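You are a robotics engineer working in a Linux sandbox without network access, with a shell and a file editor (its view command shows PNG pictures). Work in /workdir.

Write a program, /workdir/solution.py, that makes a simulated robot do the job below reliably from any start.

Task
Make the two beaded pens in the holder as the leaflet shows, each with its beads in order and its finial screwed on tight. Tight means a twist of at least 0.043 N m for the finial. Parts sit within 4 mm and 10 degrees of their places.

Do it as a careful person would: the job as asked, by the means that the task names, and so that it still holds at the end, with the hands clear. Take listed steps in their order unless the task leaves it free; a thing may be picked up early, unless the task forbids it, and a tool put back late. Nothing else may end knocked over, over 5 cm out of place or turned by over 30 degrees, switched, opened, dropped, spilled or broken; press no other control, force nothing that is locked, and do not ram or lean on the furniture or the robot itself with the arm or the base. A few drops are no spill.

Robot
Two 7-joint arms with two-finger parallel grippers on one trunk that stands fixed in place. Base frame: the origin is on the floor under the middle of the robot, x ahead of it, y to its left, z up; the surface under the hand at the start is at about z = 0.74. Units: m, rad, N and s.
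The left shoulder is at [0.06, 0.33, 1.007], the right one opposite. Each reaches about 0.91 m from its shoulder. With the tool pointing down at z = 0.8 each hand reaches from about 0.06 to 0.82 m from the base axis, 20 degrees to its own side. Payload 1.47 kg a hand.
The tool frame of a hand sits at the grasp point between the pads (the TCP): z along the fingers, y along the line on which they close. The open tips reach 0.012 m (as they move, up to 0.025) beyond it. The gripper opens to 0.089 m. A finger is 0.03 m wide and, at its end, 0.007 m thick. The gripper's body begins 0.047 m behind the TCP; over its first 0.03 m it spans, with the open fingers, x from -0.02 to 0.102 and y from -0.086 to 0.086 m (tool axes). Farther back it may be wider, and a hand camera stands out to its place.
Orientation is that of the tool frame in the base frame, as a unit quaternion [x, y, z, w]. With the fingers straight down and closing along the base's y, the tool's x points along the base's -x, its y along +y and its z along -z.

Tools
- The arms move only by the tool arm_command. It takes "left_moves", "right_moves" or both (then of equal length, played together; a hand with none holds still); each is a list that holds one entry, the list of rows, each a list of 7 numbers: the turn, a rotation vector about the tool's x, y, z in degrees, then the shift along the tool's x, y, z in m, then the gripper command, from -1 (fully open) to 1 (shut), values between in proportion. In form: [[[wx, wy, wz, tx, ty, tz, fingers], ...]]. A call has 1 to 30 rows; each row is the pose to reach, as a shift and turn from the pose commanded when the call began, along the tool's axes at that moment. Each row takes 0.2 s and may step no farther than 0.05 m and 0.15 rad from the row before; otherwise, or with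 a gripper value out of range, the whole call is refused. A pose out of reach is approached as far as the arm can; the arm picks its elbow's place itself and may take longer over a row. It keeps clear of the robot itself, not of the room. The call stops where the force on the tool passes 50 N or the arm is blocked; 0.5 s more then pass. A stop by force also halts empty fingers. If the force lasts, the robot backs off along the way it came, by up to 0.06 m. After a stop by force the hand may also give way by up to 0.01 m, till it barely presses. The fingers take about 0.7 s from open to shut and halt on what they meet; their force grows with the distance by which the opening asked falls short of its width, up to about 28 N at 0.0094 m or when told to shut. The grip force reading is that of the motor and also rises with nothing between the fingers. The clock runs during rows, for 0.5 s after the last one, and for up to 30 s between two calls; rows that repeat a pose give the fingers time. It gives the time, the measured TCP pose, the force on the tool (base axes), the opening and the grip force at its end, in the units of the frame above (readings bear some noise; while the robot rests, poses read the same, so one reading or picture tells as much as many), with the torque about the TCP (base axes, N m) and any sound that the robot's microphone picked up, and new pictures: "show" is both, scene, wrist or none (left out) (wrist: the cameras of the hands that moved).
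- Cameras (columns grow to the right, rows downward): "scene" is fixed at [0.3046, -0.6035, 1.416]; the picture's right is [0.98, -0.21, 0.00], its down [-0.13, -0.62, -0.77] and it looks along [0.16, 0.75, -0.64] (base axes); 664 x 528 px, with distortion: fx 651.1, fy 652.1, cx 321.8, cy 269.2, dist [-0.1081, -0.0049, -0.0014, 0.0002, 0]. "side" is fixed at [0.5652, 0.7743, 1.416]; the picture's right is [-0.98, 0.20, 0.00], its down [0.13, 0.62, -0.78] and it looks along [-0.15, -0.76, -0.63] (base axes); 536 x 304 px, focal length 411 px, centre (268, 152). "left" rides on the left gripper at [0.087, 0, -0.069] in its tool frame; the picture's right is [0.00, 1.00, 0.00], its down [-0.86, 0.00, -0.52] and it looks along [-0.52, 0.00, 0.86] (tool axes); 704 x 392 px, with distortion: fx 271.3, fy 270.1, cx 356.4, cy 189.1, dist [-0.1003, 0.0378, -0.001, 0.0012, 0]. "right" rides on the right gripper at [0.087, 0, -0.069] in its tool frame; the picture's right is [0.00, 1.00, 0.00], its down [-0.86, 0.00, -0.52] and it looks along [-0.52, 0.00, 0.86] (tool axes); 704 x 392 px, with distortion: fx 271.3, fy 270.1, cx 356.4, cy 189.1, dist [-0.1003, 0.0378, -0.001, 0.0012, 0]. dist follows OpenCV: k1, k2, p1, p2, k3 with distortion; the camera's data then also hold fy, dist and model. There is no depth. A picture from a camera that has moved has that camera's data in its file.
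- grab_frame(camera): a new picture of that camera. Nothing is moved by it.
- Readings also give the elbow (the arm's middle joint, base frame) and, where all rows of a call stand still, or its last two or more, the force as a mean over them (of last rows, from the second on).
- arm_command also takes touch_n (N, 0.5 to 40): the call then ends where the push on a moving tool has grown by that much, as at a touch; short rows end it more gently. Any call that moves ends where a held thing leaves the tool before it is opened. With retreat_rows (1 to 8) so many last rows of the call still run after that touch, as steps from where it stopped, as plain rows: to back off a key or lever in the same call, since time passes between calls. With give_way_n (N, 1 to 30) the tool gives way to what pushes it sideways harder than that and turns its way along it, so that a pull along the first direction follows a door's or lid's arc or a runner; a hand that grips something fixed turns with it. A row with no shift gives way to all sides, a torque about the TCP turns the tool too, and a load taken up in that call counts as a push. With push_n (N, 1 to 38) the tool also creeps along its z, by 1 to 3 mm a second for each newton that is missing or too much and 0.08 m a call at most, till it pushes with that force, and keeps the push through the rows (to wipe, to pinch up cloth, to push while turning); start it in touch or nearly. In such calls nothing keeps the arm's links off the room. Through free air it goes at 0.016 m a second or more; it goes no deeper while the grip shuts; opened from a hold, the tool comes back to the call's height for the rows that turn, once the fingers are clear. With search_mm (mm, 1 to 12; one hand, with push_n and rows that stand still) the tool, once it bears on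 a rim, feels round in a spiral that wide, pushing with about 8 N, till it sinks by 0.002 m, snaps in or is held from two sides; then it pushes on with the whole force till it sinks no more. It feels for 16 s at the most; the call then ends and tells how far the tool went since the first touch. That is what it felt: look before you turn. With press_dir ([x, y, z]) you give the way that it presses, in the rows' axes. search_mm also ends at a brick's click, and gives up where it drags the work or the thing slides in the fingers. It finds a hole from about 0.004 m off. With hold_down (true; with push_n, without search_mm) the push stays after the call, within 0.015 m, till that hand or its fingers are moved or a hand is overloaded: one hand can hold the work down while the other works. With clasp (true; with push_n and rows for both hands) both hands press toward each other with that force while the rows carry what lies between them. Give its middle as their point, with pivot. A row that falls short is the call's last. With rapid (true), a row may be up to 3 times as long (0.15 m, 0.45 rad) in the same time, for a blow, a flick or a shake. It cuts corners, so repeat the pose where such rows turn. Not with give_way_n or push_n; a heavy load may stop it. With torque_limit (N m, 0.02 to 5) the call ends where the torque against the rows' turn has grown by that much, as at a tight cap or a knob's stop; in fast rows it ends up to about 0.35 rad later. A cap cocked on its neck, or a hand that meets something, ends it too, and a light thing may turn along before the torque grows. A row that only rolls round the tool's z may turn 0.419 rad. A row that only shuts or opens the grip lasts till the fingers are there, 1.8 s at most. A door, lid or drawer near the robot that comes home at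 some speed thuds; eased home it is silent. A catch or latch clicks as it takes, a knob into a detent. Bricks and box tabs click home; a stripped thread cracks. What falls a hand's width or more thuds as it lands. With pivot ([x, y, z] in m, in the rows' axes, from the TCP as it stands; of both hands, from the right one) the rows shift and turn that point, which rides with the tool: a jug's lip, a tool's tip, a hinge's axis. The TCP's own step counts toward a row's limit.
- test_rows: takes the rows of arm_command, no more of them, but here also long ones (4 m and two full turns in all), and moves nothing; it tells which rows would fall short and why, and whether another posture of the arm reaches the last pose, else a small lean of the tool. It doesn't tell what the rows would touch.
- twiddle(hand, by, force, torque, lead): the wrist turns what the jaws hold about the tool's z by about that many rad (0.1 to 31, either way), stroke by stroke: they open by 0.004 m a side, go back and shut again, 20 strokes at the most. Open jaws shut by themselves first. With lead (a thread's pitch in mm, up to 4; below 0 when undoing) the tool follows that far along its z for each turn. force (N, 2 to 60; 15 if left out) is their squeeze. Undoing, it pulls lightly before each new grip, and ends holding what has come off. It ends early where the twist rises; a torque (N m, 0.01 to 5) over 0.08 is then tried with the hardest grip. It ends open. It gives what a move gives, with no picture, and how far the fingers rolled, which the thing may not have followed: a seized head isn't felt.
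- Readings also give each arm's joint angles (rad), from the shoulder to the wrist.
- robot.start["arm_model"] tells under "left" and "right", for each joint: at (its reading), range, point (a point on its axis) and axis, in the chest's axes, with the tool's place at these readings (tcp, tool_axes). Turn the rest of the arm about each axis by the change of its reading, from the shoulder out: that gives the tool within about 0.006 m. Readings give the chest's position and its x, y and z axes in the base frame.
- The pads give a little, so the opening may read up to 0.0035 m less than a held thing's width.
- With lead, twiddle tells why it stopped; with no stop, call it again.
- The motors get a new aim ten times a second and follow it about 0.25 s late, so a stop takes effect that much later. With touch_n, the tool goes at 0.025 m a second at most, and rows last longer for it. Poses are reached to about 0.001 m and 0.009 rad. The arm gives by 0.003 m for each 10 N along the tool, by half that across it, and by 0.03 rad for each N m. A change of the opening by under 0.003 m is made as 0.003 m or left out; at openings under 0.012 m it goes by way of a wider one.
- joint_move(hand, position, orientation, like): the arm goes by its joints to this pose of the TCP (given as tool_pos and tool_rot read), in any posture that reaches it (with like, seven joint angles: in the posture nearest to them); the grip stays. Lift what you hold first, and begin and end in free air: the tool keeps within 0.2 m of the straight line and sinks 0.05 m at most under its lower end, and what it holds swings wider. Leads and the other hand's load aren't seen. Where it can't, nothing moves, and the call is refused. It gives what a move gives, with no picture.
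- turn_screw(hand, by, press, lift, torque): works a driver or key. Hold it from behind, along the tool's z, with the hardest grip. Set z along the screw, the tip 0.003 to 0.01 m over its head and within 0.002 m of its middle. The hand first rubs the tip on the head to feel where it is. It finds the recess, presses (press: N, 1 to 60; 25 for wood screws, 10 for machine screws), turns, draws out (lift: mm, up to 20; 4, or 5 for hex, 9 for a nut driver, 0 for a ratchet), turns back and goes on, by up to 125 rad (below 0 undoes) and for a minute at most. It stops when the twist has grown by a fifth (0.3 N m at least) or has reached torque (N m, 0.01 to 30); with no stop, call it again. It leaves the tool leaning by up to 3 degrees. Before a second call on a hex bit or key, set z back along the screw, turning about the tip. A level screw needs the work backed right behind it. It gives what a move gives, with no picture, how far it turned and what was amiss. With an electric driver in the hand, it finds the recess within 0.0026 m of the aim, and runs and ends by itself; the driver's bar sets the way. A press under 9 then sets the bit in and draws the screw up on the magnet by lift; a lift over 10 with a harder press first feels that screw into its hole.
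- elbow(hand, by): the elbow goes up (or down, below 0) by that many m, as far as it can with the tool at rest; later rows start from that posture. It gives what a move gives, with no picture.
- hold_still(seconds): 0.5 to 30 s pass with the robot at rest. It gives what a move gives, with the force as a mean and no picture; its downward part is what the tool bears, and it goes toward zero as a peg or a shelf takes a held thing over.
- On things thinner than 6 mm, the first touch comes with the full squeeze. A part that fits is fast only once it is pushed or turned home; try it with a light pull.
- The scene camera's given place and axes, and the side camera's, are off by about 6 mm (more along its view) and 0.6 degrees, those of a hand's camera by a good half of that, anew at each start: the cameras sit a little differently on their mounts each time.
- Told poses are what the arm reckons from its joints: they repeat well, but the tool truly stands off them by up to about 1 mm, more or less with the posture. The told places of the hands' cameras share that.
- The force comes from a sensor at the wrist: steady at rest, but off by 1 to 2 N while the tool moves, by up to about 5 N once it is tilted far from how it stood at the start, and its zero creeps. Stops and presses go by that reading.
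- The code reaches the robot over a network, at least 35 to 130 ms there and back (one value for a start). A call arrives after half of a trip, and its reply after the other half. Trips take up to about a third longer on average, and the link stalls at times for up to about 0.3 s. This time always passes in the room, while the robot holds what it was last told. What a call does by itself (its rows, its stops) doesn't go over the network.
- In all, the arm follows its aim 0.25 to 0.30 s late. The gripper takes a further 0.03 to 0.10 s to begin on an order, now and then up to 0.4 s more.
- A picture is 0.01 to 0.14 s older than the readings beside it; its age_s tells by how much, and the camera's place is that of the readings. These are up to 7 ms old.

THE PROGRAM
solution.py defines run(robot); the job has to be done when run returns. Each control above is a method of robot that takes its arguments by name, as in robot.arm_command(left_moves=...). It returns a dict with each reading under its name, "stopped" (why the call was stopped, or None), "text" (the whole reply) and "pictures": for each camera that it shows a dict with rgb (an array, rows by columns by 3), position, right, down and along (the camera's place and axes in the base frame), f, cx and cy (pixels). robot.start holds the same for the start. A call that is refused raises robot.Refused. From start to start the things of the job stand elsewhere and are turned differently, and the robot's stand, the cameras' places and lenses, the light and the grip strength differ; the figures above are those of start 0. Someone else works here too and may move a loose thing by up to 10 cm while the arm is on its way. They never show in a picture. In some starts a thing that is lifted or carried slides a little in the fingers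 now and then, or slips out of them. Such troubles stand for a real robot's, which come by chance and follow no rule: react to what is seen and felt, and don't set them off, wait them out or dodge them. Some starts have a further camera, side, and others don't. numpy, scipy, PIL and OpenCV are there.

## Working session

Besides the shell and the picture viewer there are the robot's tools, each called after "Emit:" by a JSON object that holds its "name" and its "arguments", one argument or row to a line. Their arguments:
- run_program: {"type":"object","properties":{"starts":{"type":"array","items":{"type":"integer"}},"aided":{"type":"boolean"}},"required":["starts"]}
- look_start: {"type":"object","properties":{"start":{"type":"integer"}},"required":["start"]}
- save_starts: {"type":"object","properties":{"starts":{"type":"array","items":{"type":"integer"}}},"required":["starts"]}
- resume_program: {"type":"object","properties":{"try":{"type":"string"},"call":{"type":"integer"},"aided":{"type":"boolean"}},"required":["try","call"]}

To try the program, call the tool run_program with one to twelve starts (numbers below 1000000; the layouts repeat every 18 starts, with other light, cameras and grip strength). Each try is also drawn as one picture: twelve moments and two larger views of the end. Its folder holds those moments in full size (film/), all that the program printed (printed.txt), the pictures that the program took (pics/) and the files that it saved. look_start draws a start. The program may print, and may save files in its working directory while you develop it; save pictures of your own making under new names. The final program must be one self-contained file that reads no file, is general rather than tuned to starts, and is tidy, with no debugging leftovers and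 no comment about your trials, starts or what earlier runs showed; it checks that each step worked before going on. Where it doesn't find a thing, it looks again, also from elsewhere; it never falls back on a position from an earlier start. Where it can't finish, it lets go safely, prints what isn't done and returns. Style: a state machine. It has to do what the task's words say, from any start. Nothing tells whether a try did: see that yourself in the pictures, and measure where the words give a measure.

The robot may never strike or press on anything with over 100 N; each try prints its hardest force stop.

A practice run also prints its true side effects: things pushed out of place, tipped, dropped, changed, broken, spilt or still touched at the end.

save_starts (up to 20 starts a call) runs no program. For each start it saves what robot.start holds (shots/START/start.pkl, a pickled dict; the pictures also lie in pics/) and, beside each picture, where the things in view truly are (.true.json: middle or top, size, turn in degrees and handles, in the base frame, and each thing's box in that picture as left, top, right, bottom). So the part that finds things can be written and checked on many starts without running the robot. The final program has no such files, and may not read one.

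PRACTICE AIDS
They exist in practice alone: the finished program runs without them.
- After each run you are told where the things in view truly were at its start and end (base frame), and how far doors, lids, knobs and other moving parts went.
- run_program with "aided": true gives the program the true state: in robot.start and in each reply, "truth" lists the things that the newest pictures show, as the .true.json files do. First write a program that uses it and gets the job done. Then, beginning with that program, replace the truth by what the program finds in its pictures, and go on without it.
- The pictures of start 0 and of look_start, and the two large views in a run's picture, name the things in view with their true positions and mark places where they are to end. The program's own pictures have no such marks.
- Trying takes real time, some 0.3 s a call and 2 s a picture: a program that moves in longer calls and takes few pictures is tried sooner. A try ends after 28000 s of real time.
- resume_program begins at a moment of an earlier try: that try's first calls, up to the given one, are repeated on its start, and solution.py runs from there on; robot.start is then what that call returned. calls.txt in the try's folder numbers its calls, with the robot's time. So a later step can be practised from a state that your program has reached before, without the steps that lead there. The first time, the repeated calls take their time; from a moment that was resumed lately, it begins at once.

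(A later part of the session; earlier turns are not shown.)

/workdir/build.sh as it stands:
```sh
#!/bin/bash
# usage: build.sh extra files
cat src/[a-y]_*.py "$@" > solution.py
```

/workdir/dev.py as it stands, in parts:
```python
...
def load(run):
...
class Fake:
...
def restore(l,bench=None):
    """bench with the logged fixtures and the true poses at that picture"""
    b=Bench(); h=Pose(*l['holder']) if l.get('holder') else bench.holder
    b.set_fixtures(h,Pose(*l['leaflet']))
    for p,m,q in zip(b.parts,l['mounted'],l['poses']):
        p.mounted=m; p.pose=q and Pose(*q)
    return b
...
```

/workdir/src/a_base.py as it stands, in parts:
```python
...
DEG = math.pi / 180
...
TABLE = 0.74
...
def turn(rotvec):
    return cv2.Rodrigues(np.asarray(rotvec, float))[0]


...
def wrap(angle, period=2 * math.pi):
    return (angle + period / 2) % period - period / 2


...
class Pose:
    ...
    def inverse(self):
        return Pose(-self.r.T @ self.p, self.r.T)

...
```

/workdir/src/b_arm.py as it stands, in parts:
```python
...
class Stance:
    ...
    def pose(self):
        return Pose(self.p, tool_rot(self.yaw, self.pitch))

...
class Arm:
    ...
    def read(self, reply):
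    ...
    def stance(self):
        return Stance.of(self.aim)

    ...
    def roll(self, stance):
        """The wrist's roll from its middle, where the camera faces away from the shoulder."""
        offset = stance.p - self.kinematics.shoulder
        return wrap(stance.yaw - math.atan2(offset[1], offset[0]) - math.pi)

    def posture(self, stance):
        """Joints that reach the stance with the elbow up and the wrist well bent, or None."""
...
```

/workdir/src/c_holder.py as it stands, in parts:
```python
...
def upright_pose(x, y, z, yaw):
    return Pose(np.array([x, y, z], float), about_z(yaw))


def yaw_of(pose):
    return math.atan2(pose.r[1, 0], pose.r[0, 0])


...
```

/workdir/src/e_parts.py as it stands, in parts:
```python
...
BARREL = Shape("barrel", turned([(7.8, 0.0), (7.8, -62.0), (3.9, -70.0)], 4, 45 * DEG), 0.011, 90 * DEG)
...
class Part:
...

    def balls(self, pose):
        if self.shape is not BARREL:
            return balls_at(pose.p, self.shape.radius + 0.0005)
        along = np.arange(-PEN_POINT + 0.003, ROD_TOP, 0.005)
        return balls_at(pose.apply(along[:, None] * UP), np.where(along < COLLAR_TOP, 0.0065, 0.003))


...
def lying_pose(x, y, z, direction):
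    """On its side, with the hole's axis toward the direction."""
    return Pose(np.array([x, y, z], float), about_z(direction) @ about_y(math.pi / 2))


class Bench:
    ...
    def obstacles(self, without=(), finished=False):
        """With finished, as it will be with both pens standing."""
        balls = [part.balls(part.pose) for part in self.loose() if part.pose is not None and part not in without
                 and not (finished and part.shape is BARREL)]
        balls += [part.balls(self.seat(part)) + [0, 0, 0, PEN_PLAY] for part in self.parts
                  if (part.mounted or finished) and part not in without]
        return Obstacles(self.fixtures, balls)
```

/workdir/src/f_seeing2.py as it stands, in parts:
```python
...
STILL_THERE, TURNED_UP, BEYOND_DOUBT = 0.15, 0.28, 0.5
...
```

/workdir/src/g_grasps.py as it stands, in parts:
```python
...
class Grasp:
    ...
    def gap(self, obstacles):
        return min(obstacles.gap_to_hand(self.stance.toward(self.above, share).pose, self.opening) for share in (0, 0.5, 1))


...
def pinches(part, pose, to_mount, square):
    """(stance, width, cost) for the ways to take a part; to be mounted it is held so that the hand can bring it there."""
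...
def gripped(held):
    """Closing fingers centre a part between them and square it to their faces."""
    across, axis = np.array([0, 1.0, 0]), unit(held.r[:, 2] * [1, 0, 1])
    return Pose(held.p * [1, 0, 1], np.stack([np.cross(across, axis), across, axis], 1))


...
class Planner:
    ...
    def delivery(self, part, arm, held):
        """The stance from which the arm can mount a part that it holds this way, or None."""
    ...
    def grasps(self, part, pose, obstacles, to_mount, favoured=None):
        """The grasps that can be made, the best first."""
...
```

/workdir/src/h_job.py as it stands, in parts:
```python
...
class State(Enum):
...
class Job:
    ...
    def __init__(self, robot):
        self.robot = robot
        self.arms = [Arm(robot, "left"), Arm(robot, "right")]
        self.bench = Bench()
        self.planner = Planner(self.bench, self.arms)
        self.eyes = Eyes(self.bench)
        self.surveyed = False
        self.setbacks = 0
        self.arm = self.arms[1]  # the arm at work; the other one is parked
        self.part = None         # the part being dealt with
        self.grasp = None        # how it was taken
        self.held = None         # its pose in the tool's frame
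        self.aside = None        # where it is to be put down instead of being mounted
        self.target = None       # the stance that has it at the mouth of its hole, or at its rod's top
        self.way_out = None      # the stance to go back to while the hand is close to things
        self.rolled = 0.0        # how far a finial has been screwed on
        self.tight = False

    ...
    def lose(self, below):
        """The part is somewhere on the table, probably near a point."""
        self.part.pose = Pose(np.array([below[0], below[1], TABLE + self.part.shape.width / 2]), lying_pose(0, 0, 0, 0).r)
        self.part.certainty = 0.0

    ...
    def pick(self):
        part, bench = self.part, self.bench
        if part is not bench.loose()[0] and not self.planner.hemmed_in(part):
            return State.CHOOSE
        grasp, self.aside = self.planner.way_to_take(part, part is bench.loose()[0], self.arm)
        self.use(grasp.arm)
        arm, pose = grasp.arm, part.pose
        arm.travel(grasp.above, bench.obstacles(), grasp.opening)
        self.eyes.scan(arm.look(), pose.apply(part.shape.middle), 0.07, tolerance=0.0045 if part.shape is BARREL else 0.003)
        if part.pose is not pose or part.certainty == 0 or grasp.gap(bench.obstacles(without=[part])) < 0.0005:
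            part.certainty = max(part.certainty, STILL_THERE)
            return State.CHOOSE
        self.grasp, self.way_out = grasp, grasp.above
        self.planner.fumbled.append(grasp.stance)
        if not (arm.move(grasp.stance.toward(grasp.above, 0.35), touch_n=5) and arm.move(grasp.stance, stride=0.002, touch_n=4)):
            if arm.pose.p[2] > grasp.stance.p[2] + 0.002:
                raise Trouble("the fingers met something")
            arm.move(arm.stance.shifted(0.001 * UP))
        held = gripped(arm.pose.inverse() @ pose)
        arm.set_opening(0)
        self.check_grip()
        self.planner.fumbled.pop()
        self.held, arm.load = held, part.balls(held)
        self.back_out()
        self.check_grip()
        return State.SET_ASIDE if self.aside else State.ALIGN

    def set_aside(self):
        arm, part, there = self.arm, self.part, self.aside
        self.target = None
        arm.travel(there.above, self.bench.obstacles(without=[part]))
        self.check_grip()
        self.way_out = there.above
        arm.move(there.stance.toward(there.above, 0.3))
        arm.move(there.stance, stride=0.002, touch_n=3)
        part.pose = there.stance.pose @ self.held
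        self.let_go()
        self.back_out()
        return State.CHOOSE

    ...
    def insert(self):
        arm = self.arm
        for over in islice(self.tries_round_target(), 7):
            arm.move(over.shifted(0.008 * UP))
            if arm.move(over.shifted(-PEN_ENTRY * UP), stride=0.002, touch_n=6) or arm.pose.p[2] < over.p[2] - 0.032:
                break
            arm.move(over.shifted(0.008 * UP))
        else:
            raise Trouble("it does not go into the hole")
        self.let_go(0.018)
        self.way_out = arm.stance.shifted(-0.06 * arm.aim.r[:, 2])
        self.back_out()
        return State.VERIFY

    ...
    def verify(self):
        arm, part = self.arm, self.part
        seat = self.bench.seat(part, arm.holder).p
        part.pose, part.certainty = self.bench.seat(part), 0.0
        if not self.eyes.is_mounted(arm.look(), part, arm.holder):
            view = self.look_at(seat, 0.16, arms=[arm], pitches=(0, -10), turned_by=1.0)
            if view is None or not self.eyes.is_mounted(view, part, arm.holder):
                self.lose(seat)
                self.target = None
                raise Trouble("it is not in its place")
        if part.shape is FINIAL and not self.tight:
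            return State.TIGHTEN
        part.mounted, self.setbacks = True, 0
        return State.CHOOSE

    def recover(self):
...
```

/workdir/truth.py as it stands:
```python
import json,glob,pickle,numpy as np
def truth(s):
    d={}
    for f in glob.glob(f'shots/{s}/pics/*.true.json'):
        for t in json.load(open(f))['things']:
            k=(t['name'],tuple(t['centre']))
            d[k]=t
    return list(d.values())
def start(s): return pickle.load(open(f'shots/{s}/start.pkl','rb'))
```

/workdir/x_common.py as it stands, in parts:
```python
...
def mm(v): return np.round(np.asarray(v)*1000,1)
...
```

```bash
cd /workdir && cat src/g_grasps.py x_common.py x7.py dev.py
```

```text
# ---------------------------------------------------------------- choosing grasps, places and viewpoints

HALF_FINGER = 0.015
HOVER = 0.018              # a held part stops this far over the rod or the hole, to be looked at
PEN_ENTRY = 0.040          # a pen is let go with its point this deep in the hole


@dataclass
class Grasp:
    arm: Arm
    stance: Stance
    opening: float
    cost: float = 0.0
    approach: float = 0.045    # the part is approached, and left, along the fingers over this length

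    @property
    def above(self):
        return self.stance.shifted(-self.approach * self.stance.pose.r[:, 2])

    def gap(self, obstacles):
        return min(obstacles.gap_to_hand(self.stance.toward(self.above, share).pose, self.opening) for share in (0, 0.5, 1))


def stands_upright(pose):
    return abs(pose.r[2, 2]) > 0.7


def pinch(point, yaw, pitch, inset, height):
    """The stance with the fingertips' lower corner at a height over the table, and the point inset from that corner."""
    sign = 1 if pitch <= 0 else -1
    corner = np.array([point[0], point[1], TABLE + height]) - sign * inset * heading(yaw)
    return Stance.placing([sign * HALF_FINGER, 0, TIP], corner, yaw, pitch)


def pinches(part, pose, to_mount, square):
    """(stance, width, cost) for the ways to take a part; to be mounted it is held so that the hand can bring it there."""
    shape = part.shape
    if shape is BARREL:
        away = math.atan2(-pose.r[1, 2], -pose.r[0, 2])
        if to_mount:
            return [(pinch(pose.apply([0, 0, -0.007]), away, pitch * DEG, 0, 0.0015), shape.width, abs(pitch + 30) / 10)
                    for pitch in (-30, -40, -22)]
        return [(pinch(pose.apply([0, 0, z]), away + flip, pitch * DEG, 0.006 if pitch else HALF_FINGER, 0.0015),
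                 shape.width, abs(pitch) / 15)
                for z in (-0.015, -0.03, -0.045) for flip in (0, math.pi) for pitch in (0, 25, -25)]
    any_yaw = list(square + np.arange(24) * 15 * DEG)
    yaws = list(yaw_of(pose) + np.arange(0, 2 * math.pi - 0.01, shape.period)) if shape.period else any_yaw
    if to_mount:
        return [(pinch(pose.p, yaw, 0, HALF_FINGER, 0.004 if shape is FINIAL else 0.0015), shape.width, 0) for yaw in yaws]
    cover, higher = (0.0025, 0.0035) if shape is DISC else (0.0035, 0.005)
    choices = [(0, HALF_FINGER + shift, height, 100 * abs(shift) + 400 * height)
               for shift in (0, 0.005, -0.005, 0.009, -0.009, 0.0115, -0.0115) for height in (0.0015, higher)]
    choices += [(pitch * DEG, cover / math.tan(abs(pitch) * DEG), 0.0015, 0.6 + (pitch / 18) ** 2) for pitch in (15, -15, 28, -28, 42, -42)]
    turns = [(yaw, shape.width, 0) for yaw in yaws]
    if shape.period:
        turns += [(yaw, 2 * shape.radius, 2.5) for yaw in any_yaw if abs(wrap(yaw - yaw_of(pose), shape.period)) < 0.3 * shape.period]
    return [(pinch(pose.p, yaw, pitch, inset, height), width, cost + askew)
            for yaw, width, askew in turns for pitch, inset, height, cost in choices]


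def gripped(held):
    """Closing fingers centre a part between them and square it to their faces."""
    across, axis = np.array([0, 1.0, 0]), unit(held.r[:, 2] * [1, 0, 1])
    return Pose(held.p * [1, 0, 1], np.stack([np.cross(across, axis), across, axis], 1))


def upright_pitch(held):
    """The hand's pitch that sets a held part's axis upright."""
    return math.atan2(held.r[0, 2], -held.r[2, 2])


def entering_end(part):
    return np.array([0, 0, -PEN_POINT if part.shape is BARREL else -part.shape.height / 2])


class Planner:
    def __init__(self, bench, arms):
        self.bench, self.arms = bench, arms
        self.fumbled = []        # stances in which a grasp has failed

    def mouth(self, part, arm):
        """Where a part first meets what takes it: the hole's rim or the rod's top."""
        rise = 0 if part.shape is BARREL else SHOULDER_SEATED + ROD_TOP
        return arm.holder.apply(HOLES[part.side] + rise * UP)

    def depth(self, part):
        """How far beyond its mouth a part is carried."""
        if part.shape is BARREL:
            return PEN_ENTRY
        return SHOULDER_SEATED + ROD_TOP - self.bench.rise_of(part) + part.shape.height / 2 - 0.0015

    def delivery(self, part, arm, held):
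        """The stance from which the arm can mount a part that it holds this way, or None."""
        around = self.bench.obstacles(without=self.bench.pen(part.side))
        pitch, square = upright_pitch(held), yaw_of(arm.holder)
        over = self.mouth(part, arm) + HOVER * UP
        stances = [Stance.placing(held.apply(entering_end(part)), over, square + yaw, pitch)
                   for yaw in np.arange(0, 2 * math.pi - 0.01, part.shape.period or 30 * DEG)]

        def strain(stance):
            cramped = max(0.27 - stance.pose.apply([0, 0, -0.31])[0], 0)
            return abs(arm.roll(stance)) + 1.5 * abs(math.sin(stance.yaw - square)) + 40 * cramped

        for stance in sorted(stances, key=strain):
            end = stance.shifted(-(HOVER + self.depth(part)) * UP)
            joints = arm.posture(stance)
            if joints is None or around.gap_to_hand(end.pose, part.shape.width + 0.014) < 0.002:
                continue
            if arm.trace([stance, end], joints, around, Bulk(part.shape.width)) is not None:
                if arm.way_down(stance, self.bench.obstacles(without=[part]), Bulk(part.shape.width, part.balls(held))):
                    return stance
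        return None

    def grasps(self, part, pose, obstacles, to_mount, favoured=None):
        """The grasps that can be made, the best first."""
        found = []
        approach = 0.07 if obstacles.gap_to_balls(part.balls(pose.shifted(0.04 * UP))) < 0.008 else 0.045
        for stance, width, cost in pinches(part, pose, to_mount, yaw_of(self.bench.holder)):
            if any(np.linalg.norm(stance.p - old.p) < 0.006 and abs(wrap(stance.yaw - old.yaw)) < 0.4 for old in self.fumbled[-4:]):
                continue
            for slack in (0.014, 0.008):
                opening = width + slack
                gap = Grasp(None, stance, opening, cost, approach).gap(obstacles)
                if gap >= 0.004:
                    break
            if gap < (0.003 if to_mount else 0.0012):
                continue
            cost += 300 * max(0.012 - gap, 0) + 200 * (0.014 - slack)
            for arm in self.arms:
                stretch = np.linalg.norm(stance.pose.apply([0, 0, -0.25]) - arm.kinematics.shoulder)
                strain = 0.4 * abs(arm.roll(stance)) + 15 * max(stretch - 0.6, 0) + 0.8 * (arm is not favoured)
                found.append(Grasp(arm, stance, opening, cost + strain, approach))
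        deliverable = {}
        for grasp in sorted(found, key=lambda grasp: grasp.cost):
            arm = grasp.arm
            if deliverable.get((arm, grasp.stance.pitch)) is False:
                continue
            joints = arm.posture(grasp.above)
            if joints is None or arm.posture(grasp.stance) is None:
                continue
            if arm.trace([grasp.above, grasp.stance], joints, Obstacles(), Bulk(grasp.opening)) is None:
                continue
            held = grasp.stance.pose.inverse() @ pose
            if to_mount and not deliverable.setdefault((arm, grasp.stance.pitch), self.delivery(part, arm, held) is not None):
                continue
            if arm.way_down(grasp.above, obstacles, Bulk(grasp.opening, part.balls(held))):
                yield grasp

    def can_mount(self, part, pose):
        """Whether a part at this pose can be taken and mounted when its turn comes."""
        obstacles = self.bench.obstacles(without=[part], finished=part.shape is not BARREL)
        return next(self.grasps(part, pose, obstacles, True), None) is not None

    def hemmed_in(self, part):
        """Whether a bead or finial lies so near the holder that it has to be moved before it can be mounted."""
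        if part.shape is BARREL or part.certainty == 0 or np.linalg.norm(part.pose.p - self.bench.holder.p) > 0.15:
            return False
        return not self.can_mount(part, part.pose)

    def way_to_take(self, part, to_mount, favoured):
        """A grasp, and where to put the part down first if it cannot be mounted from where it lies."""
        obstacles = self.bench.obstacles(without=[part])
        if to_mount:
            for grasp in self.grasps(part, part.pose, obstacles, True, favoured):
                return grasp, None
        for grasp in islice(self.grasps(part, part.pose, obstacles, False, favoured), 6):
            there = self.place_aside(part, grasp)
            if there:
                return grasp, there
        self.fumbled.clear()
        raise Trouble("there is no way to take it")

    def place_aside(self, part, grasp):
        """The stance at which to put a part down where it can then be taken to be mounted, or None."""
        held = grasp.stance.pose.inverse() @ part.pose
        now, later = self.bench.obstacles(without=[part]), self.bench.obstacles(without=[part], finished=True)
        spots = level_grid([0.5, -0.03], 0.16, 0.33, 0.03, part.pose.p[2]).reshape(-1, 3)
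        room = 0.022 if part.shape is BARREL else 0.035
        for spot in sorted(spots, key=lambda spot: np.linalg.norm(spot - part.pose.p)):
            if np.linalg.norm((spot - self.bench.holder.p) * [1, 0.75, 0]) < 0.11:
                continue
            offset = spot - grasp.arm.kinematics.shoulder
            relaxed = math.atan2(offset[1], offset[0]) + math.pi
            for yaw in (grasp.stance.yaw, relaxed, relaxed + 1, relaxed - 1, relaxed + 2, relaxed - 2):
                there = Grasp(grasp.arm, Stance.placing(held.p, spot, yaw, grasp.stance.pitch), grasp.opening)
                pose = there.stance.pose @ held
                if min(now.gap_to_balls(part.balls(pose)), later.gap_to_balls(part.balls(pose))) < room or there.gap(now) < 0.01:
                    continue
                if grasp.arm.posture(there.stance) is None or not grasp.arm.way_down(there.above, now, Bulk(grasp.opening, part.balls(held))):
                    continue
                if self.can_mount(part, pose):
                    return there
                if part.shape is not BARREL:
                    break
        return None

    def viewpoints(self, target, distance, favoured, pitches=(31, 15, 45, 0), turned_by=0.0, arms=None):
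        """(arm, stance) from which a hand's camera sees the target, the handiest first."""
        obstacles = self.bench.obstacles()
        choices = []
        for arm in arms or self.arms:
            offset = target - arm.kinematics.shoulder
            for roll in np.arange(-120, 121, 30) * DEG:
                for rank, pitch in enumerate(pitches):
                    for farther in (0, 0.05, 0.11):
                        stance = viewing(target, math.atan2(offset[1], offset[0]) + math.pi + roll, pitch * DEG, distance + farther)
                        cost = (0.5 * abs(roll - turned_by) + 0.7 * rank + 15 * farther + 1.0 * (arm is not favoured)
                                + 12 * max(np.linalg.norm(offset[:2]) - 0.62, 0))
                        choices.append((cost, arm, stance))
        for _, arm, stance in sorted(choices, key=lambda choice: choice[0]):
            if obstacles.gap_to_hand(stance.pose, LOOKING_OPENING) < 0.015:
                continue
            if not obstacles.hide_from((stance.pose @ CAMERA).p, target, 0.006) and arm.way_down(stance, obstacles, Bulk(LOOKING_OPENING)):
                yield arm, stance


LOOKING_OPENING = 0.032


def viewing(target, yaw, pitch, distance, aside=(0, -0.12)):
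    """The stance that has the target at this distance from the hand's camera, aside from its axis by these slopes."""
    return Stance.placing(CAMERA.apply(distance * unit([*aside, 1])), target, yaw, pitch)


import pickle
LOG=[]
def keep(view,tag,**k):
    LOG.append(dict(tag=tag,rgb=view.rgb.astype(np.uint8),told=(view.told.p,view.told.r),pose=(view.pose.p,view.pose.r),focal=view.focal,centre=view.centre,dist=view.dist,hidden=view.hidden>0,**k))
    return view
def dump(): pickle.dump(LOG,open('log.pkl','wb'))
class Spy:
    """wraps the robot, keeps the truth"""
    def __init__(s,r):
        s._r=r; s.start=r.start; s.Refused=r.Refused; s.truth={}; s.clock=0; s.calls=0; s.note(r.start)
    def note(s,rep):
        s.clock=rep.get('clock',s.clock)
        if rep.get('truth'):
            s.latest=rep['truth']
            for t in rep['truth']:
                if t['name']!='finial': s.truth[t['name']]=t
    def __getattr__(s,n):
        def f(**k):
            if n=='joint_move': print('   [joint_move]',np.round(k['like'],2))
            rep=getattr(s._r,n)(**k); s.calls+=1; s.note(rep); s.last=rep
            if rep.get('stopped') and 'as was asked' not in rep['stopped'] and 'asked for' not in rep['stopped']: print('   [%s stopped: %s]'%(n,rep['stopped'][:150]))
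            return rep
        return f
def mm(v): return np.round(np.asarray(v)*1000,1)
def true_pose(t):
    c=np.array(t['centre'],float); n=t['name']
    if 'pen' in n:
        if t['tilt']<20: return Pose(c+UP*0.0045,about_z(t['yaw']*DEG))
        d=(t['yaw']+180)*DEG; p=c+heading(d)*0.0045
        return lying_pose(p[0],p[1],c[2]+0.0005,d)
    yaw=t['yaw']+(45 if 'cube' in n else 90 if 'hexagon' in n else 0)
    H={'cube':14,'round':14,'disc':8,'hexagon':15}.get(n.split()[1] if ' ' in n else '',15)*MM
    if abs(c[2]-TABLE-H/2)<0.001: c[2]=TABLE+H/2
    return Pose(c,about_z(yaw*DEG))
def true_name(p):
    return 'finial' if p.shape is FINIAL else f'{p.colour} pen barrel' if p.shape is BARREL else f'{p.colour} {p.shape.name} bead'
def set_truth(bench,T):
    fins=sorted([t for t in T if t['name']=='finial'],key=lambda t:t['centre'][1])
    for p in bench.parts:
        p.pose=true_pose(fins.pop(0) if p.shape is FINIAL else [t for t in T if t['name']==true_name(p)][0])


# ---- dev wrapper
_look=Arm.look
def look(s):
    v=_look(s)
    keep(v,STATE[0],arm=s.name,part=JOB.part and JOB.bench.parts.index(JOB.part),truth=getattr(ROBOT,'latest',None),opening=s.opening,tool=(s.pose.p,s.pose.r),clock=ROBOT.clock,
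         held=JOB.held and (JOB.held.p.copy(),JOB.held.r),holder=s.holder and (s.holder.p,s.holder.r),mounted=[p.mounted for p in JOB.bench.parts],
         poses=[p.pose and (p.pose.p,p.pose.r) for p in JOB.bench.parts],cert=[p.certainty for p in JOB.bench.parts],mount=s.mount,leaflet=(JOB.bench.leaflet.p,JOB.bench.leaflet.r) if JOB.bench.holder else None)
    LOG[-1]['rgb']=cv2.imencode('.png',LOG[-1]['rgb'])[1]; LOG[-1]['hidden']=np.packbits(LOG[-1]['hidden'])
    return v
Arm.look=look
STATE=['']
def _wrap(name):
    f=getattr(Job,name)
    def g(s):
        STATE[0]=name; print('#',name,s.part,s.arm.name,round(ROBOT.clock),'pic',len(LOG),'call',ROBOT.calls); return f(s)
    setattr(Job,name,g)
for _s in State:
    if _s is not State.DONE: _wrap(_s.name.lower())
_update=Eyes.update
def update(s,views,top,**k):
    old={p:(p.pose,p.certainty) for p in s.bench.parts}; seen=_update(s,views,top,**k)
    for p,(q,c) in old.items():
        if q is None:
            if p.certainty<0.35: print('weak',p,round(p.certainty,2))
        elif np.linalg.norm(p.pose.p-q.p)>0.004: print('moved',p,mm(p.pose.p-q.p).round()[:2],round(p.certainty,2),STATE[0])
        elif c>0 and p.certainty==0: print('gone',p,STATE[0])
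    return seen
Eyes.update=update
_inhand=Eyes.in_hand
def in_hand(s,v,p,h):
    n=_inhand(s,v,p,h)
    if np.linalg.norm(n.p-h.p)>0.002: print('slid',p,mm(n.p-h.p))
    return n
Eyes.in_hand=in_hand
_tries=Job.tries_round_target
def tries(s):
    for i,o in enumerate(_tries(s)):
        if i: print('miss',i,s.part)
        yield o
Job.tries_round_target=tries
_twist=Job.twist
def twist(s,a,t):
    r=_twist(s,a,t); print('#  twist',round(s.rolled,1),r,s.arm.stopped,mm(s.arm.opening),s.arm.torque); return r
Job.twist=twist
def run(robot):
    global ROBOT,JOB
    ROBOT=Spy(robot)
    JOB=Job(ROBOT)
    import io,contextlib,traceback
    o=io.StringIO()
    try:
        with contextlib.redirect_stdout(o):
            try: (main if 'main' in globals() else Job.run)(JOB)
            except Exception: print(traceback.format_exc()[-700:])
    finally:
        dump(); open('out.txt','w').write(o.getvalue())
        print(' | '.join(l[:120] for l in o.getvalue().split('\n') if l and not l.startswith(('#','   [joint')))[:1200])
import glob,pickle,sys,time,os,json
for _f in sorted(glob.glob('/workdir/src/[a-y]_*.py')): exec(compile(open(_f).read(),_f,'exec'))
from truth import *
def start_views(st):
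    return [with_hand(View(p),st[c+'_grip_width']) if c in('left','right') else View(p) for c,p in st['pictures'].items()]
def sheet(ims,cols,name='tmp/a.png'):
    h=max(i.shape[0] for i in ims); w=max(i.shape[1] for i in ims)
    ims=[np.pad(np.clip(i,0,255).astype(np.uint8),((0,h-i.shape[0]),(0,w-i.shape[1]),(0,0))) for i in ims]
    ims+=[ims[0]*0]*(-len(ims)%cols)
    cv2.imwrite(name,np.vstack([np.hstack(ims[i:i+cols]) for i in range(0,len(ims),cols)])[:,:,::-1])
def load(run):
    f=glob.glob(f'runs/{run}*/log.pkl') if isinstance(run,str) else glob.glob(f'runs/{run:03d}_*/log.pkl')
    L=pickle.load(open(f[0],'rb'))
    for l in L:
        if l['rgb'].ndim<3: l['rgb']=cv2.imdecode(l['rgb'],1); l['hidden']=np.unpackbits(l['hidden'])[:392*704].reshape(392,704)
        v=View.__new__(View); v.rgb=l['rgb'].astype(np.float32); v.told=Pose(*l['told']); v.pose=Pose(*l['pose'])
        v.focal,v.centre,v.dist,v.hidden=l['focal'],l['centre'],l['dist'],l['hidden'].astype(np.float32)
        v.tool=v.told@CAMERA.inverse(); v.slopes=None; l['view']=v
    return L
def crop(v,px,w=60,h=None,k=4):
    h=h or w; x,y=int(px[0]),int(px[1]); im=v.rgb if hasattr(v,'rgb') else v
    im=np.pad(im,((400,400),(400,400),(0,0)))[400+y-h//2:400+y+h//2,400+x-w//2:400+x+w//2]
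    return cv2.resize(im,None,fx=k,fy=k,interpolation=cv2.INTER_CUBIC)
class Fake:
    class Refused(Exception): pass
    def __init__(s,n): s.start=start(n)
exec(open('/workdir/x_common.py').read())
def true_bench(n):
    H=pickle.load(open('tmp/holders.pkl','rb'))[n]; LF=pickle.load(open('tmp/leaflets.pkl','rb'))[n]
    b=Bench(); b.set_fixtures(upright_pose(round(H[0]/0.025)*0.025,round(H[1]/0.05)*0.05,TABLE,0),upright_pose(LF[0],LF[1],TABLE,LF[2]))
    set_truth(b,truth(n)); return b
def restore(l,bench=None):
    """bench with the logged fixtures and the true poses at that picture"""
    b=Bench(); h=Pose(*l['holder']) if l.get('holder') else bench.holder
    b.set_fixtures(h,Pose(*l['leaflet']))
    for p,m,q in zip(b.parts,l['mounted'],l['poses']):
        p.mounted=m; p.pose=q and Pose(*q)
    return b
def runs(pat='01[78]'):
    return [f[5:] for f in sorted(glob.glob('runs/%s_*'%pat))]
def survey_of(L):
    """the calibrated survey views, the bench after them, and the true poses"""
    S=[l for l in L if l['tag']=='calibrate']; first=L[len(S)]; b=restore(first)
    M={}
    for l in L[len(S):]: M.setdefault(l['arm'],l['mount'])
    for l in S: l['view'].set_mount(M[l['arm']])
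    return [l['view'] for l in S],b
def tpose(l,part,near):
    c=[t for t in l['truth'] if t['name']==true_name(part)]
    c.sort(key=lambda t:np.linalg.norm(np.array(t['centre'])-near))
    return true_pose(c[0]) if c else None
def overlay(v,centre,sets,w=50,k=5,h=None):
    """crop round a 3d point with convex outlines of point sets"""
    h=h or w; px=v.project(centre); im=np.clip(crop(v,px,w,h,k),0,255).astype(np.uint8).copy()
    o=np.array([int(px[0])-w//2,int(px[1])-h//2])
    for pts,col in sets:
        q=v.project(pts); q=q[silhouette(v,pts)] if len(pts)>2 else q
        cv2.polylines(im,[np.round(((q-o+0.5)*k-0.5)*8).astype(np.int32)],True,col,1,cv2.LINE_AA,3)
    return im
```

```bash
cd /workdir && ls runs | tail -5 && d=$(ls -d runs/019*4* | head -1); echo $d; ls $d; cat $d/out.txt | head -120
```

```text
018_start7
018_start8
019_start12
019_start4
019_start9
runs/019_start4
calls.txt
film
film.png
log.pkl
out.txt
pics
printed.txt
solution.py
# find_holder None right 0 pic 0 call 0
# calibrate None right 0 pic 0 call 0
   [joint_move] [-0.52 -0.62 -0.    2.41 -0.    1.35 -1.92]
   [joint_move] [0.59 0.36 0.04 1.51 0.13 1.16 2.2 ]
   [joint_move] [ 0.21 -1.03  0.08  2.85 -0.4   1.    1.04]
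   [joint_move] [ 0.46  0.15 -0.    1.81 -0.03  1.01  0.14]
# choose None right 76 pic 18 call 46
# locate chrome finial (left pen) right 76 pic 18 call 46
# pick chrome finial (left pen) right 86 pic 19 call 48
# set_aside chrome finial (left pen) right 96 pic 20 call 54
# choose chrome finial (left pen) right 103 pic 20 call 59
# locate pink barrel (left pen) right 103 pic 20 call 59
# pick pink barrel (left pen) right 106 pic 21 call 61
gone pink barrel (left pen) pick
# choose pink barrel (left pen) right 111 pic 22 call 63
# locate pink barrel (left pen) right 111 pic 22 call 63
# pick pink barrel (left pen) right 115 pic 23 call 65
gone pink barrel (left pen) pick
# choose pink barrel (left pen) right 120 pic 24 call 67
# locate pink barrel (left pen) right 120 pic 24 call 67
# pick pink barrel (left pen) right 124 pic 25 call 69
gone pink barrel (left pen) pick
# choose pink barrel (left pen) right 128 pic 26 call 71
# locate pink barrel (left pen) right 128 pic 26 call 71
# pick pink barrel (left pen) right 133 pic 27 call 73
gone pink barrel (left pen) pick
# choose pink barrel (left pen) right 137 pic 28 call 75
# locate pink barrel (left pen) right 137 pic 28 call 75
# pick pink barrel (left pen) right 142 pic 29 call 77
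# align pink barrel (left pen) right 153 pic 30 call 83
pink barrel (left pen), align: it cannot be brought to its place
# recover pink barrel (left pen) right 153 pic 30 call 83
# set_aside pink barrel (left pen) right 154 pic 30 call 84
# choose pink barrel (left pen) right 161 pic 30 call 89
# locate pink barrel (left pen) right 161 pic 30 call 89
# pick pink barrel (left pen) right 164 pic 31 call 91
# align pink barrel (left pen) right 174 pic 32 call 97
slid pink barrel (left pen) [0.8 0.1 2.1]
# insert pink barrel (left pen) right 179 pic 33 call 99
miss 1 pink barrel (left pen)
miss 2 pink barrel (left pen)
miss 3 pink barrel (left pen)
miss 4 pink barrel (left pen)
miss 5 pink barrel (left pen)
miss 6 pink barrel (left pen)
pink barrel (left pen), insert: it does not go into the hole
# recover pink barrel (left pen) right 218 pic 33 call 120
# set_aside pink barrel (left pen) right 219 pic 33 call 122
# choose pink barrel (left pen) right 230 pic 33 call 127
# locate pink barrel (left pen) right 230 pic 33 call 127
# pick pink barrel (left pen) right 234 pic 34 call 129
gone pink barrel (left pen) pick
# choose pink barrel (left pen) right 239 pic 35 call 131
# locate pink barrel (left pen) right 239 pic 35 call 131
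# pick pink barrel (left pen) right 243 pic 36 call 133
gone pink barrel (left pen) pick
# choose pink barrel (left pen) right 248 pic 37 call 135
# locate pink barrel (left pen) right 248 pic 37 call 135
# pick pink barrel (left pen) right 252 pic 38 call 137
# align pink barrel (left pen) right 263 pic 39 call 143
pink barrel (left pen), align: it cannot be brought to its place
# recover pink barrel (left pen) right 263 pic 39 call 143
# set_aside pink barrel (left pen) right 264 pic 39 call 144
# choose pink barrel (left pen) right 271 pic 39 call 149
# locate pink barrel (left pen) right 271 pic 39 call 149
# pick pink barrel (left pen) right 276 pic 40 call 151
gone pink barrel (left pen) pick
# choose pink barrel (left pen) right 280 pic 41 call 153
# locate pink barrel (left pen) right 280 pic 41 call 153
# pick pink barrel (left pen) right 285 pic 42 call 155
gone pink barrel (left pen) pick
# choose pink barrel (left pen) right 289 pic 43 call 157
# locate pink barrel (left pen) right 289 pic 43 call 157
# pick pink barrel (left pen) right 294 pic 44 call 159
# align pink barrel (left pen) right 305 pic 45 call 165
# insert pink barrel (left pen) right 308 pic 46 call 167
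# verify pink barrel (left pen) right 318 pic 46 call 171
# choose pink barrel (left pen) right 318 pic 47 call 172
# locate teal barrel (right pen) right 318 pic 47 call 172
   [joint_move] [ 0.3  -0.19  0.06  2.31 -0.54  0.66  1.05]
# pick teal barrel (right pen) right 326 pic 48 call 176
# align teal barrel (right pen) right 336 pic 49 call 182
# insert teal barrel (right pen) right 341 pic 50 call 184
# verify teal barrel (right pen) right 350 pic 50 call 188
# choose teal barrel (right pen) right 350 pic 51 call 189
# locate green cube (right pen) right 350 pic 51 call 189
# pick green cube (right pen) right 352 pic 52 call 191
# align green cube (right pen) right 362 pic 53 call 197
# thread green cube (right pen) right 366 pic 54 call 199
# verify green cube (right pen) right 377 pic 54 call 204
# choose green cube (right pen) right 377 pic 55 call 205
# locate red round (left pen) right 377 pic 55 call 205
# pick red round (left pen) right 380 pic 56 call 207
   [joint_move] [-0.52 -0.62 -0.    2.41 -0.    1.35 -1.92]
# align red round (left pen) left 397 pic 57 call 216
# thread red round (left pen) left 400 pic 58 call 218
# verify red round (left pen) left 412 pic 58 call 223
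# choose red round (left pen) left 412 pic 59 call 224
# locate black disc (right pen) left 412 pic 59 call 224
   [joint_move] [-0.01 -0.45  0.11  2.54 -0.47  0.69  1.03]
# pick black disc (right pen) right 423 pic 60 call 229
# align black disc (right pen) right 433 pic 61 call 235
# thread black disc (right pen) right 435 pic 62 call 237
# verify black disc (right pen) right 445 pic 62 call 242
# choose black disc (right pen) right 445 pic 63 call 243
# locate white disc (left pen) right 445 pic 63 call 243
# pick white disc (left pen) right 447 pic 64 call 245
# align white disc (left pen) right 458 pic 65 call 251
# thread white disc (left pen) right 462 pic 66 call 253
# verify white disc (left pen) right 472 pic 66 call 258
# choose white disc (left pen) right 472 pic 67 call 259
# locate blue round (right pen) right 472 pic 67 call 259
# pick blue round (right pen) right 476 pic 68 call 261
# align blue round (right pen) right 486 pic 69 call 267
# thread blue round (right pen) right 489 pic 70 call 269
# verify blue round (right pen) right 498 pic 70 call 274
# choose blue round (right pen) right 498 pic 71 call 275
# locate orange hexagon (left pen) right 498 pic 71 call 275
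   [joint_move] [-0.52 -0.62 -0.    2.41 -0.    1.35 -1.92]
   [joint_move] [ 0.24 -0.11 -0.03  2.23  0.55  0.66 -1.05]
```

```bash
cd /workdir && cat > t18.py <<'E'
from dev import *
L=load('019_start4'); 
R=Fake(4); arms=[Arm(R,'left'),Arm(R,'right')]
for i in (29,31,38,44):
    l=L[i]; b=restore(l)
    for p in b.parts: p.certainty=0.5
    for a in arms: a.holder=Pose(*l['holder'])
    P=Planner(b,arms); part=b.parts[0]
    print(i,l['tag'],mm(part.pose.p),np.round(part.pose.r[:,2],2), mm(b.holder.p))
    for g in P.grasps(part,part.pose,b.obstacles(without=[part]),True,arms[1]):
        held=g.stance.pose.inverse()@part.pose
        st=P.delivery(part,g.arm,held)
        print('  ',g.arm.name,round(g.stance.yaw/DEG),round(g.stance.pitch/DEG),round(g.cost,1),st and (mm(st.p),round(st.yaw/DEG),round(st.pitch/DEG)), np.round(g.arm.posture(st),2))
        ok=[P.delivery(part,g.arm,gripped(Pose(np.random.randn(3)*0.001,turn(np.random.randn(3)*0.01))@held)) is not None for k in range(10)]
        print('    ',ok)
    for a in arms:
        for st,w,c in pinches(part,part.pose,True,0):
            print(a.name,round(st.pitch/DEG),a.posture(st) is not None,round(Grasp(None,st,0.025).gap(b.obstacles(without=[part]))*1000,1),P.delivery(part,a,st.pose.inverse()@part.pose) is not None, round(a.roll(st)/DEG))
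E
python t18.py
```

```text
29 pick [440.1 109.1 745.5] [0.24 0.97 0.  ] [575.6 -50.6 740. ]
   right -104 -22 1.8 (array([575.5, -35.4, 880.5]), 270, 68) [-0.58  0.75  0.92  1.96  0.99  0.74 -2.23]
     [False, False, False, False, True, True, False, True, True, True]
   right -104 -30 1.8 (array([575.5, -35.8, 884.5]), 270, 60) [-0.39  0.58  0.73  1.95  1.03  0.78 -2.15]
     [True, True, True, True, True, True, True, True, True, True]
   left -104 -30 1.9 (array([575.3,  14.5, 884.5]), 90, 60) [-0.36  0.6   0.76  1.94  1.03  0.72 -2.13]
     [True, True, True, True, True, True, True, True, True, True]
   left -104 -22 2.4 (array([575.3,  14.2, 880.5]), 90, 68) [-0.55  0.78  0.96  1.95  0.99  0.67 -2.21]
     [True, True, False, False, False, True, False, False, False, True]
left -30 True 10.9 True 107
left -40 True -8.3 True 107
left -22 True 27.6 True 108
right -30 True 10.9 True 28
right -40 False -8.3 True 27
right -22 True 27.6 True 28
31 pick [440.2 109.4 745.4] [0.22 0.97 0.  ] [575.6 -50.6 740. ]
   right -103 -22 1.8 (array([575.5, -35.5, 880.6]), 270, 68) [-0.57  0.74  0.92  1.96  0.99  0.74 -2.22]
     [False, True, True, False, True, False, False, True, False, False]
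   right -103 -30 1.9 (array([575.5, -35.9, 884.6]), 270, 60) [-0.38  0.57  0.72  1.95  1.03  0.78 -2.15]
     [True, True, True, True, True, True, True, True, True, True]
   left -103 -30 1.9 (array([575.3,  14.6, 884.6]), 90, 60) [-0.36  0.6   0.75  1.94  1.03  0.72 -2.13]
     [True, True, True, True, True, True, True, True, True, True]
   left -103 -22 2.4 (array([575.3,  14.3, 880.6]), 90, 68) [-0.55  0.77  0.95  1.95  0.99  0.67 -2.21]
     [False, False, False, False, True, True, True, False, True, True]
left -30 True 10.8 True 108
left -40 True -8.3 True 107
left -22 True 27.5 True 109
right -30 True 10.8 True 28
right -40 False -8.3 True 28
right -22 True 27.5 True 28
38 pick [441.6 110.1 744.9] [0.22 0.98 0.  ] [575.6 -50.6 740. ]
   right -103 -22 1.8 (array([575.5, -36. , 880.6]), 270, 68) [-0.58  0.74  0.92  1.96  0.99  0.74 -2.22]
     [True, True, True, False, True, True, True, True, False, False]
   right -103 -30 1.9 (array([575.5, -36.4, 884.6]), 270, 60) [-0.39  0.57  0.72  1.95  1.03  0.78 -2.15]
     [True, True, True, True, True, True, True, True, True, True]
   left -103 -30 1.9 (array([575.3,  15.1, 884.6]), 90, 60) [-0.36  0.6   0.75  1.94  1.03  0.73 -2.13]
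     [True, True, True, True, True, True, True, True, True, True]
   left -103 -22 2.4 (array([575.3,  14.8, 880.6]), 90, 68) [-0.55  0.78  0.95  1.95  0.99  0.67 -2.21]
     [True, True, False, False, True, True, True, True, True, False]
left -30 True 10.9 True 108
left -40 True -7.6 True 108
left -22 True 27.4 True 109
right -30 True 10.9 True 29
right -40 False -7.6 True 28
right -22 True 27.4 True 29
44 pick [442.7 109.9 745.8] [0.21 0.98 0.  ] [575.6 -50.6 740. ]
   right -102 -22 1.8 (array([575.5, -35.2, 880.6]), 270, 68) [-0.57  0.74  0.92  1.96  0.99  0.74 -2.22]
     [True, True, False, True, True, True, True, True, False, True]
   right -102 -30 1.9 (array([575.5, -35.6, 884.6]), 270, 60) [-0.38  0.57  0.72  1.95  1.03  0.78 -2.15]
     [True, True, True, True, True, True, True, True, True, True]
   left -102 -30 1.9 (array([575.3,  14.3, 884.6]), 90, 60) [-0.36  0.6   0.75  1.94  1.03  0.72 -2.13]
     [True, True, True, True, True, True, True, True, True, True]
   left -102 -22 2.4 (array([575.3,  14. , 880.6]), 90, 68) [-0.55  0.77  0.95  1.95  0.99  0.67 -2.21]
     [True, True, True, False, True, True, True, True, False, True]
left -30 True 10.9 True 108
left -40 True -7.5 True 108
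left -22 True 27.4 True 109
right -30 True 10.9 True 29
right -40 False -7.5 True 29
right -22 True 27.4 True 29
```

```bash
cd /workdir && sed -n 98,122p runs/019_start4/calls.txt | cut -c1-330; python - <<'E'
from dev import *
L=load('019_start4')
for i in (31,32,45,49):
    l=L[i]; print(i,l['tag'],[ (t['name'],t['centre'],t['tilt'],t['yaw']) for t in l['truth'] if 'pen' in t['name']], mm(l['tool'][0]))
E
```

```text
98 178.9 s arm_command
99 179.0 s grab_frame
100 180.6 s arm_command
101 185.5 s arm_command
102 186.5 s arm_command
103 187.3 s arm_command
104 192.4 s arm_command
105 193.4 s arm_command
106 194.2 s arm_command
107 197.3 s arm_command
108 198.2 s arm_command
109 199.0 s arm_command
110 201.9 s arm_command
111 202.7 s arm_command
112 203.6 s arm_command
113 208.2 s arm_command
114 209.2 s arm_command
115 210.1 s arm_command
116 213.1 s arm_command
117 214.0 s arm_command
118 214.8 s arm_command
119 216.8 s arm_command
120 217.7 s arm_command
121 218.5 s arm_command
122 219.4 s arm_command
31 pick [('pink pen barrel', [0.439, 0.105, 0.745], 90, -104.0), ('teal pen barrel', [0.6, -0.248, 0.745], 90, 94.0)] [441.8 114.7 811.9]
32 align [('pink pen barrel', [0.574, -0.011, 0.886], 3, 90.0), ('teal pen barrel', [0.6, -0.248, 0.745], 90, 94.0)] [574.4 -36.1 879.7]
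45 align [('pink pen barrel', [0.576, -0.01, 0.888], 0, 91.0), ('teal pen barrel', [0.6, -0.248, 0.745], 90, 94.0)] [575.6 -34.6 880.8]
49 align [('pink pen barrel', [0.575, -0.01, 0.82], 0, 89.0), ('teal pen barrel', [0.576, -0.091, 0.886], 1, 0.0)] [550.6 -91.4 883.9]
```

```bash
cd /workdir && python - <<'E'
import re
def sub(f,a,b):
    s=open(f).read(); assert s.count(a)==1,(f,a,s.count(a)); open(f,'w').write(s.replace(a,b))
sub('src/g_grasps.py','''shape.width, abs(pitch + 30) / 10)
                    for pitch in (-30, -40, -22)]''','''shape.width, cost)
                    for pitch, cost in ((-30, 0), (-36, 0.8), (-24, 2.5))]''')
sub('src/g_grasps.py','''            if any(np.linalg.norm(stance.p - old.p) < 0.006 and abs(wrap(stance.yaw - old.yaw)) < 0.4 for old in self.fumbled[-4:]):
''','''            if any(np.linalg.norm(stance.p - old.p) < 0.006 and abs(wrap(stance.yaw - old.yaw)) < 0.4
                   and abs(stance.pitch - old.pitch) < 0.08 for old in self.fumbled[-4:]):
''')
sub('src/e_parts.py','''    def balls(self, pose):
        if self.shape is not BARREL:''','''    def resting(self, pose):
        """The pose on the table below a pose."""
        if self.shape is BARREL:
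            return lying_pose(*pose.p[:2], TABLE + BARREL.width / 2, math.atan2(pose.r[1, 2], pose.r[0, 2]))
        return upright_pose(*pose.p[:2], TABLE + self.shape.height / 2, yaw_of(pose))

    def balls(self, pose):
        if self.shape is not BARREL:''')
sub('src/h_job.py','''        self.part.pose = Pose(np.array([below[0], below[1], TABLE + self.part.shape.width / 2]), lying_pose(0, 0, 0, 0).r)
        self.part.certainty = 0.0''','''        self.part.pose, self.part.certainty = self.part.resting(Pose(below)), 0.0''')
sub('src/h_job.py','''        part.pose = there.stance.pose @ self.held
''','''        part.pose = part.resting(there.stance.pose @ self.held)
''')
sub('src/h_job.py','''        if part.pose is not pose or part.certainty == 0 or grasp.gap(bench.obstacles(without=[part])) < 0.0005:
            part.certainty = max(part.certainty, STILL_THERE)
            return State.CHOOSE
''','''        vanished, part.certainty = part.certainty == 0, max(part.certainty, STILL_THERE)
        if vanished and (self.doubted is None or np.linalg.norm(self.doubted - pose.p) > 0.004):
            self.doubted = pose.p
            return State.CHOOSE
        if part.pose is not pose or grasp.gap(bench.obstacles(without=[part])) < 0.0005:
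            return State.CHOOSE
''')
sub('src/h_job.py','''        self.grasp = None        # how it was taken
''','''        self.doubted = None      # where a part seemed to have vanished from under the hand
        self.grasp = None        # how it was taken
''')
sub('src/h_job.py','''        self.planner.fumbled.pop()
''','')
sub('src/h_job.py','''        part.mounted, self.setbacks = True, 0
''','''        part.mounted, self.setbacks = True, 0
        self.planner.fumbled.clear()
''')
sub('src/h_job.py','over.p[2] - 0.032','over.p[2] - 0.025')
E
./build.sh x_common.py x7.py && python -c "import solution"
```

```text
(no output)
```

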